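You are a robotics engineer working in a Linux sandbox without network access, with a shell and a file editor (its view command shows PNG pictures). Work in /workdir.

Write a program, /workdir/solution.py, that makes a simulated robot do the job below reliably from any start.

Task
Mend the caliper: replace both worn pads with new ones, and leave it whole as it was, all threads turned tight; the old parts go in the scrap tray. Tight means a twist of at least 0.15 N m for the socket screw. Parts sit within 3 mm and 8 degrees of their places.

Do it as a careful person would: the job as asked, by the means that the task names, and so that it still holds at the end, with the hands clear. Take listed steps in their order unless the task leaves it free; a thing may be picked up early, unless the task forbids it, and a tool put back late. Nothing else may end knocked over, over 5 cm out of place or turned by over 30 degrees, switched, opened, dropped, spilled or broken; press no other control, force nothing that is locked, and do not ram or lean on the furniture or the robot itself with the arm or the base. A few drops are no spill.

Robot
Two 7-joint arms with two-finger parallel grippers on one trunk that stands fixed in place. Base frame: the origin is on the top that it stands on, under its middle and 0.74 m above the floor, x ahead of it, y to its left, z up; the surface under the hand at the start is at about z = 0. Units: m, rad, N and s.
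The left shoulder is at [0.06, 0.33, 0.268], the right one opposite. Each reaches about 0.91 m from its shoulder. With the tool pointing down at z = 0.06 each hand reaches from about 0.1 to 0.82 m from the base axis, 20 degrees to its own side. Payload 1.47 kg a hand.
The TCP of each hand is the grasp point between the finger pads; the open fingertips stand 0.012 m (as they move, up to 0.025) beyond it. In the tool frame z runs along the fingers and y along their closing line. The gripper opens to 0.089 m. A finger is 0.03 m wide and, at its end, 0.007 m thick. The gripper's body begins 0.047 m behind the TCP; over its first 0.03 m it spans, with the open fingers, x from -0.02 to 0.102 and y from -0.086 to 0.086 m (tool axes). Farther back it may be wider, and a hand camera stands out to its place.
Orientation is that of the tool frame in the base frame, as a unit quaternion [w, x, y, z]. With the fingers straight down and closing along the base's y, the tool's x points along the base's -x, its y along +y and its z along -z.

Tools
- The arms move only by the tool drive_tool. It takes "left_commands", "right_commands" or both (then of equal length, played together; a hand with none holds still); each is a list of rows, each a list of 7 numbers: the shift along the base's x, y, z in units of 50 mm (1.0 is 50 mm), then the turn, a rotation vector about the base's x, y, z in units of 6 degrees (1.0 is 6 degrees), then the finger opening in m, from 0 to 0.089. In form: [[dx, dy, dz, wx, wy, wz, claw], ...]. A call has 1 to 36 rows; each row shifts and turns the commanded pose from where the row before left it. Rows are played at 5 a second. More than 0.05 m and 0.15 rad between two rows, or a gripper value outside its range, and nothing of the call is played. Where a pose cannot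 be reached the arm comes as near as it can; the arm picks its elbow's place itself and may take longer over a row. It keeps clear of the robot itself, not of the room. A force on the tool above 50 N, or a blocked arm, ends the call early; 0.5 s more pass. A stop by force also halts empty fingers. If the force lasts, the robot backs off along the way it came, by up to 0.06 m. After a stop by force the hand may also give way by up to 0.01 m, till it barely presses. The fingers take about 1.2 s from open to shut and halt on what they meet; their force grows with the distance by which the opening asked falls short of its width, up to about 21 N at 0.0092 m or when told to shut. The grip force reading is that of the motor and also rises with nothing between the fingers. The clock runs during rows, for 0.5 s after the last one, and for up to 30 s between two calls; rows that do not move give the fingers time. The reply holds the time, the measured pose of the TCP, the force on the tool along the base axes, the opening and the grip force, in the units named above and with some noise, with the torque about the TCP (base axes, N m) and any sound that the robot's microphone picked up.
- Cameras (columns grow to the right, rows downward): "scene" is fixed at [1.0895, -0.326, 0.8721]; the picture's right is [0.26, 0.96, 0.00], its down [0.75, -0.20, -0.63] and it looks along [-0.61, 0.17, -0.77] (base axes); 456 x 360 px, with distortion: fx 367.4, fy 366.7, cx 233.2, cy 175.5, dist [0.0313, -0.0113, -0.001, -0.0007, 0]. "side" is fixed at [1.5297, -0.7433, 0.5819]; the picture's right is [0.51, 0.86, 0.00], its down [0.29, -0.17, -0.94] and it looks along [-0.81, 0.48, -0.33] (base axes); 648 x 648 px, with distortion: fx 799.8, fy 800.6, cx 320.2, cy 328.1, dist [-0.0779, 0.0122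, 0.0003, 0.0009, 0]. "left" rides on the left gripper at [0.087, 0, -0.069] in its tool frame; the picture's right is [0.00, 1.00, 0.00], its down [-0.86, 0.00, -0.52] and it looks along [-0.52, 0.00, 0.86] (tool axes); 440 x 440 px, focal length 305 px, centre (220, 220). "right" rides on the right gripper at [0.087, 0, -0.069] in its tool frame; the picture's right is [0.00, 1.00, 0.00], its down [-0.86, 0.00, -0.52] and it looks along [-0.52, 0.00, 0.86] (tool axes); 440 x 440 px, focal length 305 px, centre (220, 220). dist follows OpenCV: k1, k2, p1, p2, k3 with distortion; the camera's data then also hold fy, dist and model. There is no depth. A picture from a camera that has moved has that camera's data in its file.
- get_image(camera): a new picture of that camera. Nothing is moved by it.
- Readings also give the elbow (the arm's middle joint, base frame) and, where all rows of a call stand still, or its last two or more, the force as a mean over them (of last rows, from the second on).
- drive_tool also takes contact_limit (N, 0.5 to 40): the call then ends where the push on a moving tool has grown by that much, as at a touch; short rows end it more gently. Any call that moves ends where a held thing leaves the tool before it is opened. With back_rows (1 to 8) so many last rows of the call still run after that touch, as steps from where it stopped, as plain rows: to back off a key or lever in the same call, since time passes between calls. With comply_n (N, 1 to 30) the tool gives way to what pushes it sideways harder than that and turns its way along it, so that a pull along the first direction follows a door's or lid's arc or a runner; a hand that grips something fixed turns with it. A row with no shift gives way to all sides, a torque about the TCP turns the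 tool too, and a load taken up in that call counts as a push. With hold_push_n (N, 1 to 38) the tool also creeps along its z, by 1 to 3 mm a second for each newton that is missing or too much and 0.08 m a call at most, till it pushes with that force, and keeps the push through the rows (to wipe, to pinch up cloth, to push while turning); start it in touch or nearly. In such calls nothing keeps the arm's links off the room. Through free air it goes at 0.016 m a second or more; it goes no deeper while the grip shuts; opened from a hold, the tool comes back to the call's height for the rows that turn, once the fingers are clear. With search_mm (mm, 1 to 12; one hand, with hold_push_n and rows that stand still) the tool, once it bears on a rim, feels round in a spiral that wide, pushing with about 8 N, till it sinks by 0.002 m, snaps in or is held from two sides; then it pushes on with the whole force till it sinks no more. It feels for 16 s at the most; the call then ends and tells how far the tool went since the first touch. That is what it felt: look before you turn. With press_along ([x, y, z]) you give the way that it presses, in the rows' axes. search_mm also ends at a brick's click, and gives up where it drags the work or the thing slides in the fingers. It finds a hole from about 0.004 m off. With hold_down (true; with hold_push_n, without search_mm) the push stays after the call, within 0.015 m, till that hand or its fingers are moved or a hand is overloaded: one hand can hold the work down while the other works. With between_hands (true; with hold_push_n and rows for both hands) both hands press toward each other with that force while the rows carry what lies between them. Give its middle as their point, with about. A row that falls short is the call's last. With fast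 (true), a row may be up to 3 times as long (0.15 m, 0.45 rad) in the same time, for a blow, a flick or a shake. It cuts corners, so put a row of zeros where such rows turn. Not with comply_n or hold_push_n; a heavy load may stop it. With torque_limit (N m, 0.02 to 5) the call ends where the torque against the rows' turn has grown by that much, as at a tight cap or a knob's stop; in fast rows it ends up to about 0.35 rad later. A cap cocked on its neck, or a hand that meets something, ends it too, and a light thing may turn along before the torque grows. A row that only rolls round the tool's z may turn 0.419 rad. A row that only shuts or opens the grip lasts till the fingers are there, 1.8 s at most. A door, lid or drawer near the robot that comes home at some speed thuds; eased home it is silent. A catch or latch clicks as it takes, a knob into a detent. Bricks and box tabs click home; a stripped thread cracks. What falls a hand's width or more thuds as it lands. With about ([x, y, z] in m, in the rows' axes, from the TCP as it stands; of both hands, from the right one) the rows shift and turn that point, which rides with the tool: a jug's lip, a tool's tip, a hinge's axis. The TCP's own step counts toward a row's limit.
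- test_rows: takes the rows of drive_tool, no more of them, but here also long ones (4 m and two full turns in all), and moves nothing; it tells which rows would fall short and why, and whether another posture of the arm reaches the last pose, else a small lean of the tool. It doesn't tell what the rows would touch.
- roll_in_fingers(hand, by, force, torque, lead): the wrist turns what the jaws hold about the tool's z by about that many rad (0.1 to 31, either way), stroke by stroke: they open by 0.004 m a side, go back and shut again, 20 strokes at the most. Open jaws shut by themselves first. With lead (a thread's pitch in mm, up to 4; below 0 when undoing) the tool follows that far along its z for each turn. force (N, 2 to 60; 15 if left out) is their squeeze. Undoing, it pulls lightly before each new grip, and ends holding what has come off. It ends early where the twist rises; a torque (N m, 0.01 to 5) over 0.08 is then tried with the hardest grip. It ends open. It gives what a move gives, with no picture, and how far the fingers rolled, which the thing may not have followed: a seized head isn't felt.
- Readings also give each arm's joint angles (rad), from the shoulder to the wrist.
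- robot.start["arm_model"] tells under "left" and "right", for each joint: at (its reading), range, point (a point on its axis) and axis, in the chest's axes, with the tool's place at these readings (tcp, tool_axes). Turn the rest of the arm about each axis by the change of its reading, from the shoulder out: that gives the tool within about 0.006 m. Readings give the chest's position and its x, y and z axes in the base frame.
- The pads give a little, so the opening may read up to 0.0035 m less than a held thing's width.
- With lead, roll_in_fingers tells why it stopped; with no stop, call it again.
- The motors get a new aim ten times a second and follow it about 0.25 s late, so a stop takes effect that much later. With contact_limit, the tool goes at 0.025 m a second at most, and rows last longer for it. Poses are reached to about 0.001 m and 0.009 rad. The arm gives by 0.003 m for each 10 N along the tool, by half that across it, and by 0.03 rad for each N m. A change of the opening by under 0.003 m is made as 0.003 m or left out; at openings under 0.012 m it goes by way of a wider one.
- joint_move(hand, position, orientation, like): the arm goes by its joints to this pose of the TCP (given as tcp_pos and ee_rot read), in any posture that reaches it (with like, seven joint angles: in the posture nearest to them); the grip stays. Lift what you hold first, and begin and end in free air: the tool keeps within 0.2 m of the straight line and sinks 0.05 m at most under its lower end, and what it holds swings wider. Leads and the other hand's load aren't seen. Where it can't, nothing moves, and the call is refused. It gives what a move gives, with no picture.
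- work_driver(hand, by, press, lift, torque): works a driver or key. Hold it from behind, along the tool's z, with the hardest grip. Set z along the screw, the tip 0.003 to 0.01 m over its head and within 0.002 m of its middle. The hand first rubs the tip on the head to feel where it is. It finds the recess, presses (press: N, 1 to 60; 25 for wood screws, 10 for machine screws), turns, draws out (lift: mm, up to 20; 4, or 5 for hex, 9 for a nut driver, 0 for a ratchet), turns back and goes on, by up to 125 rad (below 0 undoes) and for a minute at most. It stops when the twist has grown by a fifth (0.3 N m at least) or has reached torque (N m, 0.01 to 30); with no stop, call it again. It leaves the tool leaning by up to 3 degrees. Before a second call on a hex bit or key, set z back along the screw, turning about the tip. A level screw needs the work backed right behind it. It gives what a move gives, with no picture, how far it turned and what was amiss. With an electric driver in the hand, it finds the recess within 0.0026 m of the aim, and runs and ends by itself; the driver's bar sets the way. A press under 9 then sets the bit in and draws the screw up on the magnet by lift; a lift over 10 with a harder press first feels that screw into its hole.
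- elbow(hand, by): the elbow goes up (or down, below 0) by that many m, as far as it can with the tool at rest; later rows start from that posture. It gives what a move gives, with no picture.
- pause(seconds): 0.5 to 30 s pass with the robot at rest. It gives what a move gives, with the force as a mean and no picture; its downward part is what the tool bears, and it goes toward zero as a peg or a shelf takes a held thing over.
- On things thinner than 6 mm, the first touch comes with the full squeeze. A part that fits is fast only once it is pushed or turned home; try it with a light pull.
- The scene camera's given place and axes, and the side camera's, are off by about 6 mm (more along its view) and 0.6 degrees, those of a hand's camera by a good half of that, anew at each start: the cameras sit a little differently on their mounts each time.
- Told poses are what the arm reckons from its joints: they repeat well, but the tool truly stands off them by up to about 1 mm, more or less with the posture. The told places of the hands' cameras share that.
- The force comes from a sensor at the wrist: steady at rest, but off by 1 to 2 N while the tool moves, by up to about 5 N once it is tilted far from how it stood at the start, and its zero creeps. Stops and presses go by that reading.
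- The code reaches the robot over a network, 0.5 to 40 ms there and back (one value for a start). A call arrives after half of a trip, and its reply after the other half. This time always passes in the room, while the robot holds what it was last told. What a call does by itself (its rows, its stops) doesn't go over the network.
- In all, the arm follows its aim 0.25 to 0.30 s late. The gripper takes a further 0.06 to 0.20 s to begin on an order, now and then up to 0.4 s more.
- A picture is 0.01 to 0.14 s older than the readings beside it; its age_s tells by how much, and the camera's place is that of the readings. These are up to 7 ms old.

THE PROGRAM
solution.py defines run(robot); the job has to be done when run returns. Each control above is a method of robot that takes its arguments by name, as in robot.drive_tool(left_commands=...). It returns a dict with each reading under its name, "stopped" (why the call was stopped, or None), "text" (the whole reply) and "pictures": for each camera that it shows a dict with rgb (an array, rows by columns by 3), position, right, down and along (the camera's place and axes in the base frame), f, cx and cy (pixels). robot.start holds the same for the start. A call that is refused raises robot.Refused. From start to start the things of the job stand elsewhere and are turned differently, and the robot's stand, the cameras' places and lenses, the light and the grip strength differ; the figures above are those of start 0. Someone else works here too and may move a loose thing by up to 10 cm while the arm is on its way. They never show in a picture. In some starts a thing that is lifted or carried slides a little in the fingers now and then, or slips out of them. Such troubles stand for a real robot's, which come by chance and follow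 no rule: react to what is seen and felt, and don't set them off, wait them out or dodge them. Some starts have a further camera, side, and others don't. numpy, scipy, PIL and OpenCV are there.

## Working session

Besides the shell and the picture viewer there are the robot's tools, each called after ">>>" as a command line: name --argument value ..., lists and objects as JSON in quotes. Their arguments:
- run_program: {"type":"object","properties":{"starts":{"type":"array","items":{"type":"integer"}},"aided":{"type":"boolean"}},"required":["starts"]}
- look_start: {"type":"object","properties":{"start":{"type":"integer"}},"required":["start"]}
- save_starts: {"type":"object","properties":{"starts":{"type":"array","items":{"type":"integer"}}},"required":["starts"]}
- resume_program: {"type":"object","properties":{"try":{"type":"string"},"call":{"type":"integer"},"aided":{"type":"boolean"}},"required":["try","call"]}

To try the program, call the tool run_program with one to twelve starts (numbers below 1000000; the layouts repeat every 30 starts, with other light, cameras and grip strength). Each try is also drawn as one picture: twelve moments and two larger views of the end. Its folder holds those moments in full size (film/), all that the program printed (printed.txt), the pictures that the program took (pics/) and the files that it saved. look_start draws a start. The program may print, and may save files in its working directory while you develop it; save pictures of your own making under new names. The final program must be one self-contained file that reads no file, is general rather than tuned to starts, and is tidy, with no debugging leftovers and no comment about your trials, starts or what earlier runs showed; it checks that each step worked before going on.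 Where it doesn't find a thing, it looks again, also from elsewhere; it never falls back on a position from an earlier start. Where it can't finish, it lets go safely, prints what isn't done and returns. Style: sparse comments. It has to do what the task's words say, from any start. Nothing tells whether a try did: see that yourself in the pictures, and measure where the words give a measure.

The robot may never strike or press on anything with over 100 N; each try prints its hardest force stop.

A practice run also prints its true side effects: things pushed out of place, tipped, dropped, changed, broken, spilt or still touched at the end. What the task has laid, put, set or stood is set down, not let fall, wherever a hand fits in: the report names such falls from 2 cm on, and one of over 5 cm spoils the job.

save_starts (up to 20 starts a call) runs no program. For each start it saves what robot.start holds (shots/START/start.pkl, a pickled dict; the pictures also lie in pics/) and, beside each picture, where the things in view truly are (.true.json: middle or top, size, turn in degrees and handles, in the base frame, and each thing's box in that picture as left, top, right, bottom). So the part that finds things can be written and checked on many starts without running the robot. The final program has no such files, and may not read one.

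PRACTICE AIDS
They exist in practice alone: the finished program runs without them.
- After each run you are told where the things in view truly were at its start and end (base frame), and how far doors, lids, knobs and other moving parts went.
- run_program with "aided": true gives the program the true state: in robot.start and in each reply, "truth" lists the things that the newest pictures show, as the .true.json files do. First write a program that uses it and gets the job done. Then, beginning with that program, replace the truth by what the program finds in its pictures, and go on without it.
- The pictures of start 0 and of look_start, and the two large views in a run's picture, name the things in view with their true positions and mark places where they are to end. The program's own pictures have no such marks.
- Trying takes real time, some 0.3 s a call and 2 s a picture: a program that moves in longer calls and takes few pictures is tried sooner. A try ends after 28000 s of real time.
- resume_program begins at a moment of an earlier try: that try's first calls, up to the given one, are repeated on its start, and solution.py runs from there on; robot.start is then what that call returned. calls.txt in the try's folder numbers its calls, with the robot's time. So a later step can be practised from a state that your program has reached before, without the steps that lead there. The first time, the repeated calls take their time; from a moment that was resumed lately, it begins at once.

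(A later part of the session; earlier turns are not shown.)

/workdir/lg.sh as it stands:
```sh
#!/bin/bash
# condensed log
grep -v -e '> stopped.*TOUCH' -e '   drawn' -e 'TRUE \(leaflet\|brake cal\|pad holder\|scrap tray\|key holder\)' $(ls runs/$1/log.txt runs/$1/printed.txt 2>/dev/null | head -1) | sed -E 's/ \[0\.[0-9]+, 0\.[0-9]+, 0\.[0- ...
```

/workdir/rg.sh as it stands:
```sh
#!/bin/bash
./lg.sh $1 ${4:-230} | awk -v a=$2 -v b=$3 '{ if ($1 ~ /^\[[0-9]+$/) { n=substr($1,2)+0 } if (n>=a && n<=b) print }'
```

```bash
cd /workdir && ./rg.sh 076_start241 325 570 260 | grep -v 'travel\|settle' | head -150
```

```text
[326 596s] gauge spring 2 0.8696 [ 0.2 -0.1 -0.4 -6.5 -8.2 8. ] 0.0357
[326 596s] locate caliper 0.9196 [ 0.1 0.4 -1.2 -0.5 -1.4 -0.3]
[332 606s] lowered spring 2 0.0008 T [-0.3 0.4 0.9] [ 0.4 0.2 0.8 -1.2 3.6 -4.6]
[335 609s] locate caliper 0.9339 [-0.1 -0.1 0.7 1.2 -0.7 1.3]
[335 609s] inspect spring 2 0.871 [ 0.4 -0.3 -0.1 -11.6 11.7 8.3]
[335 609s] fitted spring 2 [ 0.8 -0.2 0.8 -12.9 15.3 3.6]
[335 609s] STATE 12
[335 609s] ===== 12 fit the bar
[335 609s] take bar 0.024 [ 0. 0. -1.] [ 0.2827 -0.425 0.1089]
[338 612s] locate bar 0.8741 [ 0.2 -0.5 0.3 0.1 0.9 3.2]
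[340 613s] locate bar 0.8741 [-0.1 0.4 -0.3 0.1 0.7 -0.4]
[342 617s] gripped 0.0239 [-0. -0.4 -0.1 1.8 0.7 -0.8] [0.2 0.5 0.28]
[345 622s] <drive_tool> stopped in row 10 (right hand): the held thing left the tool; the comm
[345 622s] TROUBLE the bar has slipped out of the fingers
[353 636s] spot bar [(0.0, 0.0), (0.61, 0.38), (0.61, 0.38), (1.19, 0.5), (0.72, 0.42), (0.98, 0.35), (1.77, 0.89), (0.94, 0.58)]
[356 643s] other posture [-0.45 0.059 -0.136 2.236 0.01 0.852 2.552] [-0.5858 0.0552 -0. 2.2384 0.0012 0.8478 2.5543] [-0.4506 0.0558 -0.1363 2.2383 0.0113 0.8478 2.5468]
[359 648s] spot bar [(0.0, 0.0), (1.16, 0.44), (0.96, 0.32), (1.74, 0.84), (0.71, 0.35)]
[359 648s] hunt bar 1.7378 0.8439 None [ 0.4418 -0.5794 0.0094] [[0.65, -0.76, -0.0], [-0.76, -0.65, -0.0], [-0.0, 0.0, -1.0]]
[359 648s] take bar 0.024 [0. 0. 1.] [ 0.4202 -0.5927 0.0325]
[362 656s] locate bar 0.8228 [-0.3 -0.4 0.3 -0.9 1. 1.8]
[364 657s] locate bar 0.9114 [ 0.1 -0.1 0.6 -1.5 1.7 0.1]
[366 660s] gripped 0.0239 [ 0. -0. 0. 3.2 -3.6 -1.5] [0.1 0.48 0.29]
[369 663s] gauge bar 0.8511 [-0.2 -0.1 -0.8 1. -1.3 3.8] 0.0239
[371 668s] gauge bar 0.8085 [ 0.1 -0.2 -1. 0.2 -4.8 3.9] 0.0239
[374 675s] lowered bar -0.0039 None [ 1.8 1.2 -1. ] [ 0.3 0.4 -3.9 2.2 -0.8 2.9]
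[383 687s] spot bar [(0.0, 0.0), (1.33, 0.57), (0.9, 0.31), (1.78, 0.92)]
[388 698s] other posture [-0.609 0.07 -0.141 2.234 0.339 0.929 -2.014] [-0.7457 0.0649 0.0002 2.2384 0.3219 0.9219 -1.9995] [-0.607 0.0657 -0.1401 2.2377 0.3328 0.9247 -2.0078]
[389 698s] spot bar [(0.0, 0.0), (1.19, 0.47), (0.78, 0.19), (1.69, 0.8), (0.85, 0.44)]
[389 698s] hunt bar 1.6891 0.8033 None [ 0.4291 -0.5662 0.0097] [[-0.39, -0.92, 0.0], [-0.92, 0.39, -0.0], [-0.0, -0.0, -1.0]]
[389 698s] take bar 0.024 [-0. 0. 1.] [ 0.4397 -0.5925 0.0325]
[390 708s] other posture [-0.435 0.059 -0.134 2.318 0.014 0.766 -0.176] [-0.5675 0.0585 -0. 2.3193 -0.0028 0.764 -0.1647] [-0.4342 0.059 -0.1338 2.3193 0.0086 0.764 -0.1732]
[392 709s] locate bar 0.8101 [-0. -0.1 0.2 0.5 1.3 0.8]
[394 710s] locate bar 0.8987 [-0.1 0.6 -0.3 0.2 0.8 0.3]
[396 714s] gripped 0.0239 [ 0.2 0.7 -0.4 -3. 0.2 -2.4] [0.08 0.19 0.31]
[399 717s] gauge bar 0.8298 [-0. -0. -0.1 -0.6 -5.9 2.1] 0.0239
[401 721s] gauge bar 0.766 [ 0.2 0. -0.2 0.1 -8.1 0.7] 0.0239
[405 730s] lowered bar -0.0045 None [ 1.8 0.4 -0.9] [ 0.7 -0.1 -4.5 0. 0.6 2.2]
[414 742s] spot bar [(0.0, 0.0), (1.3, 0.54), (0.94, 0.34), (1.78, 0.9)]
[420 753s] spot bar [(0.0, 0.0), (1.17, 0.45), (0.65, 0.32), (0.79, 0.2), (1.74, 0.85), (0.84, 0.43)]
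[420 753s] hunt bar 1.7357 0.8456 None [ 0.4483 -0.5741 0.0095] [[0.39, 0.92, -0.0], [0.92, -0.39, 0.0], [0.0, -0.0, -1.0]]
[420 753s] take bar 0.024 [ 0. -0. 1.] [ 0.4398 -0.5926 0.0325]
[423 764s] locate bar 0.8481 [-0. 0.1 0.3 0.6 1.3 0.8]
[425 765s] locate bar 0.9114 [-0.4 0.2 -0.1 0.4 1.1 -0.5]
[427 769s] gripped 0.0239 [-0.5 0.1 -0.6 -0.5 -2.5 -3.5] [0.38 0.39 0.64]
[430 772s] gauge bar 0.766 [-0.4 -0.1 -0.5 -0.5 -8.7 5.6] 0.0239
[433 780s] gauge bar 0.766 [-0.3 -0. -0.9 -0.5 -8.9 3.1] 0.0239
[436 788s] lowered bar -0.0045 None [ 1.9 -0.2 0.1] [-0.2 0.4 -4.5 -1.5 -1.2 3.1]
[445 799s] spot bar [(0.0, 0.0), (1.32, 0.57), (1.05, 0.43), (1.77, 0.9)]
[451 812s] spot bar [(0.0, 0.0), (1.17, 0.45), (0.68, 0.35), (0.84, 0.24), (1.73, 0.84), (0.93, 0.53)]
[451 812s] hunt bar 1.7318 0.8371 None [ 0.4493 -0.5661 0.0096] [[0.45, 0.89, -0.0], [0.89, -0.45, 0.0], [-0.0, -0.0, -1.0]]
[451 812s] take bar 0.024 [-0. -0. 1.] [ 0.4592 -0.6123 0.0325]
[454 823s] locate bar 0.8734 [-0.1 0.1 -0. 0. -0. 0.7]
[456 824s] locate bar 0.9114 [ 0.1 0.4 0.4 1.3 2.4 -0.2]
[458 827s] gripped 0.0239 [ 0.9 0.5 -0.7 -1. -2.7 0. ] [0.58 0.09 0.58]
[461 830s] gauge bar 0.8085 [ 0.1 -0.3 -0.3 1.6 -2.8 3.6] 0.0239
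[464 838s] gauge bar 0.8298 [ 0.3 -0.1 -0.7 -0.5 -4.8 3.5] 0.0239
[470 848s] lowered bar -0.0042 None [ 2. 0.6 -1.1] [-0.4 -0.2 -4.2 0.7 -2.3 -1.1]
[479 860s] spot bar [(0.0, 0.0), (1.32, 0.56), (1.0, 0.37), (1.79, 0.91)]
[485 872s] spot bar [(0.0, 0.0), (1.18, 0.44), (0.33, 0.2), (0.82, 0.23), (0.25, 0.14), (1.76, 0.85), (0.35, 0.2), (0.28, 0.15)]
[485 872s] hunt bar 1.7569 0.8534 None [ 0.4742 -0.5837 0.0095] [[-0.46, -0.89, 0.0], [-0.89, 0.46, -0.0], [-0.0, -0.0, -1.0]]
[485 872s] take bar 0.024 [0. 0. 1.] [ 0.4591 -0.5923 0.0325]
[488 882s] locate bar 0.7975 [0.1 0.1 0.2 0.2 0.4 0.2]
[490 883s] locate bar 0.8861 [ 0. -0.3 0.2 0.7 1.2 -1.4]
[492 887s] gripped 0.0239 [ 0.6 0.2 -0. 0.9 -2.4 3.8] [0.4 0.88 0.81]
[495 890s] gauge bar 0.8511 [ 0.4 -0. 0.2 -0.2 -6.4 2.9] 0.0239
[498 895s] gauge bar 0.8298 [ 0.7 -0.2 0.1 0.1 -3.9 3.9] 0.0239
[501 902s] lowered bar -0.0042 None [ 1.8 0.9 -1. ] [-0.4 0.5 -4.2 2.5 -0.9 -0.9]
[510 914s] spot bar [(0.0, 0.0), (1.3, 0.56), (1.03, 0.39), (1.74, 0.88)]
[515 925s] other posture [-0.419 0.035 -0.246 2.309 0.375 0.74 -1.459] [-0.6626 0.0313 0.0004 2.3128 0.3664 0.7308 -1.4526] [-0.4181 0.0325 -0.245 2.312 0.3776 0.7335 -1.4607]
[516 925s] spot bar [(0.0, 0.0), (1.17, 0.43), (0.59, 0.29), (0.91, 0.29), (0.45, 0.19), (1.69, 0.8), (0.7, 0.37)]
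[516 925s] hunt bar 1.6887 0.8013 None [ 0.4709 -0.5665 0.0097] [[-0.45, -0.89, 0.0], [-0.89, 0.45, -0.0], [0.0, -0.0, -1.0]]
[516 925s] take bar 0.024 [-0. 0. 1.] [ 0.4592 -0.5923 0.0325]
[519 935s] locate bar 0.7975 [-0.3 0.4 -0.3 -0.7 -1.3 1. ]
[521 936s] locate bar 0.8734 [0.1 0.2 0.4 0.9 1.9 0.4]
[523 940s] gripped 0.0239 [-0. -0.2 0.5 -0.4 -0.7 -0.4] [0.35 0.27 0.52]
[526 943s] gauge bar 0.8511 [-0.1 0. -0.1 0.2 -6. 3.3] 0.0239
[528 947s] gauge bar 0.7447 [ 0.3 0.1 -0.3 -0.8 -3.8 1. ] 0.0239
[533 956s] lowered bar -0.0041 None [ 1.9 0.6 -0.9] [ 0.2 0.1 -4.1 -0.3 -0.4 -5.2]
[542 970s] spot bar [(0.0, 0.0), (1.29, 0.53), (0.94, 0.32), (1.74, 0.87)]
[547 981s] other posture [-0.466 0.04 -0.216 2.304 0.379 0.738 -1.478] [-0.6806 0.0387 0.0004 2.304 0.3667 0.7367 -1.4698] [-0.4656 0.0398 -0.2156 2.3032 0.3786 0.7397 -1.4784]
[548 981s] spot bar [(0.0, 0.0), (1.19, 0.45), (0.67, 0.31), (1.0, 0.36), (0.49, 0.2), (1.72, 0.82), (0.79, 0.37)]
[548 981s] hunt bar 1.717 0.8208 None [ 0.4679 -0.574 0.0094] [[-0.55, -0.84, 0.0], [-0.84, 0.55, 0.0], [-0.0, 0.0, -1.0]]
[548 981s] take bar 0.024 [ 0. -0. 1.] [ 0.4584 -0.5919 0.0325]
[551 992s] locate bar 0.8481 [0.1 0.1 0.1 0.2 0.3 1.4]
[553 993s] locate bar 0.8861 [0.1 0. 0.4 0.9 1.4 0.1]
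[557 998s] gripped 0.0239 [-0.5 -0.2 0.2 2.3 -0.6 -0.2] [0.54 0.76 0.72]
[560 1001s] gauge bar 0.7234 [ 0.1 0. -0.4 -0.1 -4.2 2.4] 0.0239
[563 1006s] gauge bar 0.7447 [ 0.3 0.1 -0.3 -0.3 -6.5 -0.1] 0.0239
[565 1013s] lowered bar -0.0039 None [ 1.9 0.8 -0.7] [ 0.4 0.1 -3.9 -2.6 3.4 -4.1]
[567 1015s] TROUBLE the bar could not be stood up again
```

```bash
cd /workdir && grep -c 'refused' runs/076*/log.txt; grep 'other posture' runs/076*/log.txt | cut -c1-260 | head -30; ./rg.sh 076_start246 275 345 200 | grep -v 'travel\|settle' | head -70
```

```text
runs/076_start238/log.txt:0
runs/076_start241/log.txt:0
runs/076_start242/log.txt:0
runs/076_start243/log.txt:0
runs/076_start244/log.txt:0
runs/076_start246/log.txt:0
runs/076_start247/log.txt:0
runs/076_start248/log.txt:0
runs/076_start249/log.txt:0
runs/076_start250/log.txt:0
runs/076_start254/log.txt:0
runs/076_start299/log.txt:0
runs/076_start238/log.txt:[194 406s] other posture [-0.374 -0.002  0.154  2.309  0.005  0.836 -0.489] [-0.2195 -0.0018  0.0002  2.3101 -0.0013  0.8349 -0.4827] [-0.3711  0.1711  0.1496  2.3758 -0.0468  0.5987 -0.4491]
runs/076_start238/log.txt:[258 506s] other posture [-0.471  0.08  -0.157  2.114 -0.068  0.946  1.571] [-0.6249  0.079  -0.0001  2.1106 -0.0847  0.9517  1.5839] [-0.4709  0.0799 -0.1571  2.1108 -0.0694  0.9508  1.5724]
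runs/076_start241/log.txt:[356 643s] other posture [-0.45   0.059 -0.136  2.236  0.01   0.852  2.552] [-0.5858  0.0552 -0.      2.2384  0.0012  0.8478  2.5543] [-0.4506  0.0558 -0.1363  2.2383  0.0113  0.8478  2.5468]
runs/076_start241/log.txt:[388 698s] other posture [-0.609  0.07  -0.141  2.234  0.339  0.929 -2.014] [-0.7457  0.0649  0.0002  2.2384  0.3219  0.9219 -1.9995] [-0.607   0.0657 -0.1401  2.2377  0.3328  0.9247 -2.0078]
runs/076_start241/log.txt:[390 708s] other posture [-0.435  0.059 -0.134  2.318  0.014  0.766 -0.176] [-0.5675  0.0585 -0.      2.3193 -0.0028  0.764  -0.1647] [-0.4342  0.059  -0.1338  2.3193  0.0086  0.764  -0.1732]
runs/076_start241/log.txt:[515 925s] other posture [-0.419  0.035 -0.246  2.309  0.375  0.74  -1.459] [-0.6626  0.0313  0.0004  2.3128  0.3664  0.7308 -1.4526] [-0.4181  0.0325 -0.245   2.312   0.3776  0.7335 -1.4607]
runs/076_start241/log.txt:[547 981s] other posture [-0.466  0.04  -0.216  2.304  0.379  0.738 -1.478] [-0.6806  0.0387  0.0004  2.304   0.3667  0.7367 -1.4698] [-0.4656  0.0398 -0.2156  2.3032  0.3786  0.7397 -1.4784]
runs/076_start241/log.txt:[580 1039s] other posture [-0.483  0.049 -0.202  2.293  0.387  0.744 -1.487] [-0.6833  0.0453  0.0004  2.297   0.3666  0.7378 -1.4722] [-0.482   0.0465 -0.2019  2.2961  0.3797  0.741  -1.4817]
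runs/076_start241/log.txt:[612 1094s] other posture [-0.391  0.044 -0.284  2.297  0.379  0.744 -1.468] [-0.6743  0.0394  0.0004  2.3007  0.3654  0.7375 -1.462 ] [-0.3913  0.0413 -0.2839  2.2996  0.3816  0.7416 -1.4738]
runs/076_start241/log.txt:[642 1148s] other posture [-0.365  0.052 -0.302  2.293  0.393  0.738 -1.478] [-0.6636  0.0454  0.0004  2.299   0.3666  0.7307 -1.4537] [-0.3633  0.0479 -0.3015  2.2976  0.3867  0.7357 -1.4682]
runs/076_start241/log.txt:[802 1440s] other posture [-0.391 -0.007 -0.244  2.36   0.365  0.712 -1.426] [-0.6378 -0.0062  0.0003  2.3593  0.3689  0.7161 -1.4326] [-0.3921 -0.0064 -0.2452  2.3594  0.3666  0.7155 -1.4309]
runs/076_start241/log.txt:[865 1554s] other posture [-0.588  0.106 -0.134  2.187  0.342  0.927 -1.99 ] [-0.7192  0.1043  0.0002  2.1885  0.3228  0.9256 -1.9719] [-0.5875  0.1055 -0.1342  2.1874  0.3396  0.9299 -1.9843]
runs/076_start241/log.txt:[926 1659s] other posture [-0.585 -0.042  0.147  2.011 -0.267  1.208  1.756] [-0.434  -0.0402 -0.0002  2.0101 -0.2784  1.2094  1.7636] [-0.5845 -0.0408  0.1478  2.0105 -0.2722  1.2078  1.7587]
runs/076_start241/log.txt:[928 1665s] other posture [-0.545  0.103  0.155  2.197 -0.351  0.913  1.932] [-0.3924  0.0978 -0.0003  2.2022 -0.3315  0.9045  1.9154] [-0.5452  0.0992  0.1554  2.201  -0.35    0.9093  1.9291]
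runs/076_start241/log.txt:[1058 1907s] other posture [-0.62   0.073 -0.147  2.224  0.33   0.937 -2.016] [-0.7628  0.0699  0.0002  2.2287  0.3185  0.9304 -2.0129] [-0.6189  0.0708 -0.1456  2.228   0.3306  0.9335 -2.022 ]
runs/076_start241/log.txt:[1060 1916s] other posture [-0.452  0.065 -0.134  2.314  0.01   0.77  -0.412] [-0.5848  0.0604  0.      2.3178 -0.0004  0.7638 -0.4013] [-0.4516  0.061  -0.1337  2.3178  0.0114  0.7639 -0.4101]
runs/076_start241/log.txt:[1150 2072s] other posture [-0.476 -0.016 -0.216  2.368  0.365  0.726 -1.482] [-0.6961 -0.0151  0.0003  2.3668  0.3708  0.7324 -1.49  ] [-0.4777 -0.0155 -0.2178  2.3671  0.3661  0.7312 -1.4865]
runs/076_start241/log.txt:[1180 2125s] other posture [-0.552 -0.014 -0.131  2.368  0.374  0.728 -1.48 ] [-0.6807 -0.0183  0.0003  2.3715  0.3709  0.727  -1.4756] [-0.5507 -0.0185 -0.1295  2.3717  0.3675  0.7262 -1.4731]
runs/076_start241/log.txt:[1244 2241s] other posture [-0.433 -0.028 -0.26   2.381  0.365  0.731 -1.48 ] [-0.6919 -0.0284  0.0003  2.3813  0.3712  0.7301 -1.4866] [-0.4321 -0.0295 -0.2588  2.382   0.3604  0.7275 -1.4786]
runs/076_start241/log.txt:[1340 2408s] other posture [-0.443 -0.047 -0.215  2.405  0.358  0.712 -1.45 ] [-0.6608 -0.0453  0.0003  2.4034  0.3721  0.7173 -1.4585] [-0.4439 -0.0466 -0.2159  2.4044  0.3577  0.7138 -1.4479]
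runs/076_start241/log.txt:[1370 2459s] other posture [-0.489  0.01  -0.14   2.344  0.37   0.714 -1.426] [-0.6278  0.0073  0.0003  2.3457  0.3682  0.7136 -1.4223] [-0.4882  0.0074 -0.1393  2.3455  0.3697  0.714  -1.4234]
runs/076_start241/log.txt:[1433 2572s] other posture [-0.482  0.    -0.211  2.349  0.37   0.733 -1.487] [-0.6931 -0.0001  0.0003  2.349   0.3696  0.7342 -1.4855] [-0.4819 -0.0001 -0.2109  2.349   0.3696  0.7341 -1.4855]
runs/076_start242/log.txt:[231 453s] other posture [-0.485  0.052 -0.237  2.149 -0.068  0.909  1.176] [-0.7193  0.0509 -0.0001  2.1501 -0.0856  0.913   1.1848] None
runs/076_start242/log.txt:[233 460s] other posture [-0.485  0.051 -0.237  2.152 -0.07   0.909 -1.967] [-0.7191  0.0503 -0.0001  2.1514 -0.0865  0.9096 -1.956 ] [-0.485   0.0517 -0.237   2.1516 -0.071   0.9087 -1.9675]
runs/076_start243/log.txt:[202 401s] other posture [ 0.185  0.002  0.302  2.52   0.853  1.122 -2.482] [ 0.4852  0.0023  0.      2.5197  0.8534  1.126  -2.488 ] [ 0.1842  0.0024  0.3012  2.5197  0.8529  1.1255 -2.4876]
runs/076_start243/log.txt:[288 538s] other posture [ 0.094  0.021 -0.166  2.36   0.012  0.756 -0.867] [-0.0734  0.0187 -0.      2.3617  0.0014  0.7577 -0.8633] [ 0.0933  0.019  -0.1669  2.3617  0.006   0.7577 -0.8667]
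runs/076_start244/log.txt:[129 278s] other posture [-0.096  0.028  0.286  2.016  0.103  0.949  2.532] [0.1855 0.0268 0.0001 2.0188 0.1172 0.9476 2.5241] [-0.0969  0.0279  0.2853  2.019   0.1072  0.9467  2.5313]
runs/076_start244/log.txt:[166 338s] other posture [ 0.148  0.028  0.145  2.068 -0.005  1.044 -0.494] [ 0.2911  0.0268 -0.      2.0691 -0.0016  1.0458 -0.4938] [ 0.1478  0.0271  0.1446  2.069  -0.0061  1.0458 -0.4903]
runs/076_start244/log.txt:[242 458s] other posture [ 0.705 -0.054  0.216  2.278 -0.052  0.86   0.752] [ 0.9223 -0.0499 -0.0001  2.2752 -0.0649  0.8636  0.7597] [ 0.7048 -0.0511  0.2156  2.2754 -0.0504  0.863   0.7487]
runs/076_start244/log.txt:[290 532s] other posture [ 0.047  0.014  0.244  2.018  0.     1.115 -0.492] [ 0.2897  0.0096 -0.0001  2.0207  0.0027  1.1123 -0.4978] [ 0.0504  0.1051  0.2444  2.1517 -0.0296  0.8891 -0.4742]
[276 492s] lowered new pad 2 0.0427 T [-1.2 0.3 -2.3] [ 0.2 0.7 42.7 2.7 6.2 0.9]
[279 494s] gauge new pad 2 0.8148 [-0. 0.2 -0.3 1.3 1.9 -2.4] 0.0048
[279 494s] locate caliper 0.9129 [-0.6 -0.2 0.4 0.3 0.4 -0.2]
[281 497s] lowered new pad 2 0.043 T [ 0. 0.4 -3.5] [ 0.4 -0. 43. 0.5 -4.2 1.2]
[284 499s] gauge new pad 2 0.8537 [-1.1 -0.4 -0. -3.6 15.6 -0.1] 0.0048
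[284 499s] locate caliper 0.9391 [ 0.7 0.3 -0.5 -0. -0.2 0.5]
[286 502s] lowered new pad 2 0.0419 T [-0.6 0.1 -2.3] [-0.5 0.1 41.9 -1.6 1.2 0.6]
[289 504s] gauge new pad 2 0.8554 [-1.3 -0.1 -0.3 -1.7 18.6 -1.9] 0.0048
[289 504s] locate caliper 0.8765 [-0.3 -0.9 0. -0.1 0.1 -1. ]
[292 509s] lowered new pad 2 0.0429 T [-0.9 -0.1 -2.5] [ 0.3 0.2 42.9 -1.6 1.2 1.7]
[295 511s] gauge new pad 2 0.7976 [-1. 0. -0.4 0.5 14. -2.1] 0.0048
[295 511s] locate caliper 0.9221 [ 0.1 0.7 -0.1 -0.1 0.3 -0.1]
[299 516s] lowered new pad 2 0.0425 T [ 0. 0.9 -3. ] [ 0.1 0.4 42.5 -2.9 -3. -8.9]
[302 518s] gauge new pad 2 0.8519 [-1.2 -0.4 0.3 -4. 18. -1.5] 0.0048
[302 518s] locate caliper 0.9307 [ 0.1 0.4 0.5 -0.1 -0.3 0.4]
[306 523s] lowered new pad 2 0.0422 T [-0.9 0. -2.5] [ 0.3 -0.3 42.2 4.9 0.8 4.1]
[309 525s] gauge new pad 2 0.7561 [-0.8 -0.1 -0.1 1. 13. -1.8] 0.0048
[309 525s] locate caliper 0.918 [-0.4 -0.2 -0.3 -0.9 -0. -0. ]
[311 529s] lowered new pad 2 0.0409 T [ 0.5 0.9 -3.4] [ 0.3 -0.4 40.9 -0.5 1.2 1.4]
[314 531s] gauge new pad 2 0.775 [-2.2 -0.6 1. -5.2 30.9 0.3] 0.0048
[314 531s] SLID
[314 531s] locate caliper 0.8843 [ 0.3 -0. -0.3 0.8 0. -0. ]
[317 535s] lowered new pad 2 0.0421 T [ 0.2 1.2 -3.8] [-0. 0.7 42.1 3.2 -1.3 -1.8]
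[320 537s] gauge new pad 2 0.825 [-1.6 0.2 0.1 0.5 22.9 -2.7] 0.0048
[320 537s] SLID
[320 537s] locate caliper 0.9481 [-0. -0.2 0.3 0.2 0. 1.3]
[325 544s] lowered new pad 2 0.0419 T [-0.7 0. -3.2] [ 0.2 0.1 41.9 -4. 0.5 -1.9]
[326 545s] TROUBLE the new pad 2 does not go into its place
[329 548s] gauge new pad 2 0.7625 [-0.5 -0.1 0.3 3.3 9.1 -2. ] 0.0048
[329 548s] locate caliper 0.9481 [ 0.9 0.5 1. 0.6 -0.3 0.2]
[335 556s] lowered new pad 2 0.0402 T [-0.4 -0.1 -3.2] [-0.1 -0.6 40.2 1.8 0.4 6.7]
[338 557s] gauge new pad 2 0.7654 [-1.1 -0.1 0.2 -0.6 16.2 0.5] 0.0048
[338 557s] locate caliper 0.9467 [-0.9 -0.4 -1.1 -0.2 0.2 -1.3]
[340 561s] lowered new pad 2 0.0401 T [-0.5 -0.1 -3.3] [-0.4 -0.2 40.1 2.6 2. -2.8]
[343 563s] gauge new pad 2 0.7407 [-1.8 -0.1 1.1 -0.2 26.4 2.8] 0.0048
[343 563s] SLID
[343 563s] locate caliper 0.8889 [ 0.1 -0.6 0.1 0. -0. 0.7]
```

```bash
cd /workdir && ls runs/076_start241/pics | sed -n 55,80p | tr '\n' ' '; cat pic.py; python3 pic.py 076_start241 3 1 340 349 351 353 355 357 359 364 369
```

```text
1028_right.json 1028_right.png 1030_right.json 1030_right.png 1038_right.json 1038_right.png 1041_right.json 1041_right.png 1048_right.json 1048_right.png 1050_right.json 1050_right.png 1052_right.json 1052_right.png 1054_right.json 1054_right.png 1056_right.json 1056_right.png 1058_right.json 1058_right.png 1062_right.json 1062_right.png 1064_right.json 1064_right.png 1069_right.json 1069_right.png import sys,glob
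def pics(run):
    calls=[int(l.split()[0]) for l in open(f'runs/{run}/calls.txt') if 'get_image' in l]
    fs=sorted(glob.glob(f'runs/{run}/pics/*.png'),key=lambda f:int(f.split('/')[-1].split('_')[0]))
    return dict(zip(calls[::-1],fs[::-1]))
if __name__=='__main__':
    from mont import mont
    P=pics(sys.argv[1]); mont([P[int(c)] for c in sys.argv[4:]],'v/a.png',int(sys.argv[2]),float(sys.argv[3]))
```

View /workdir/v/a.png

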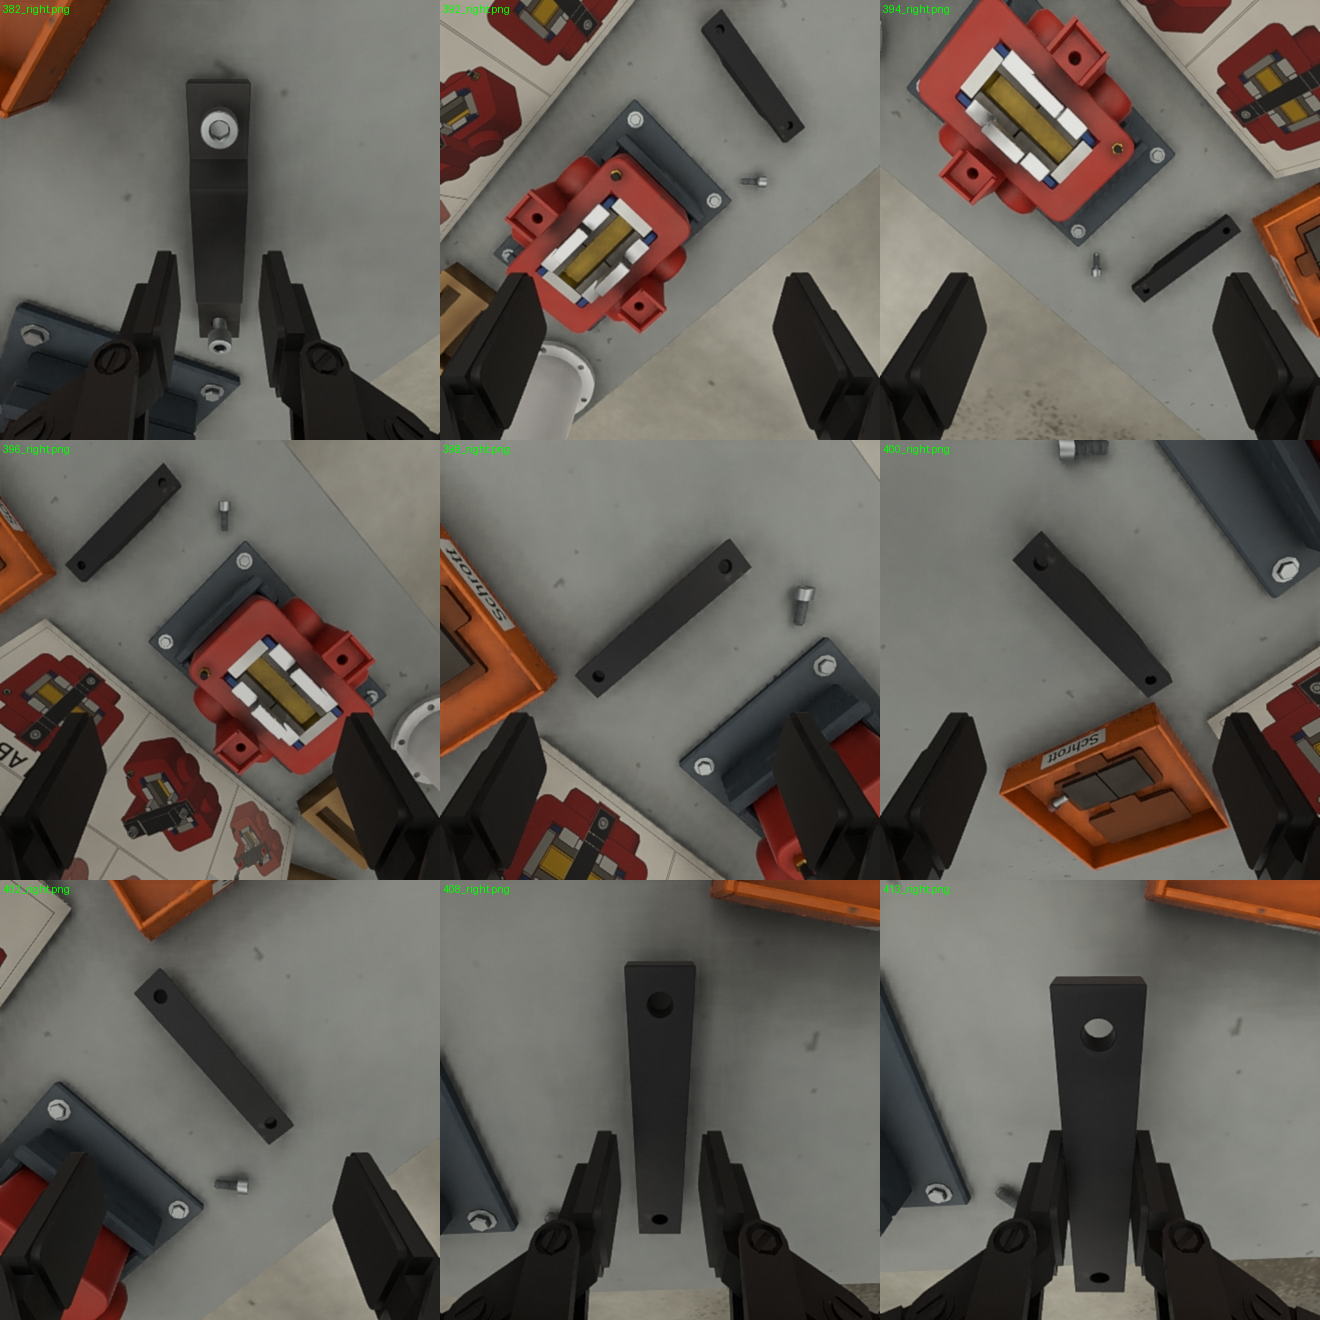

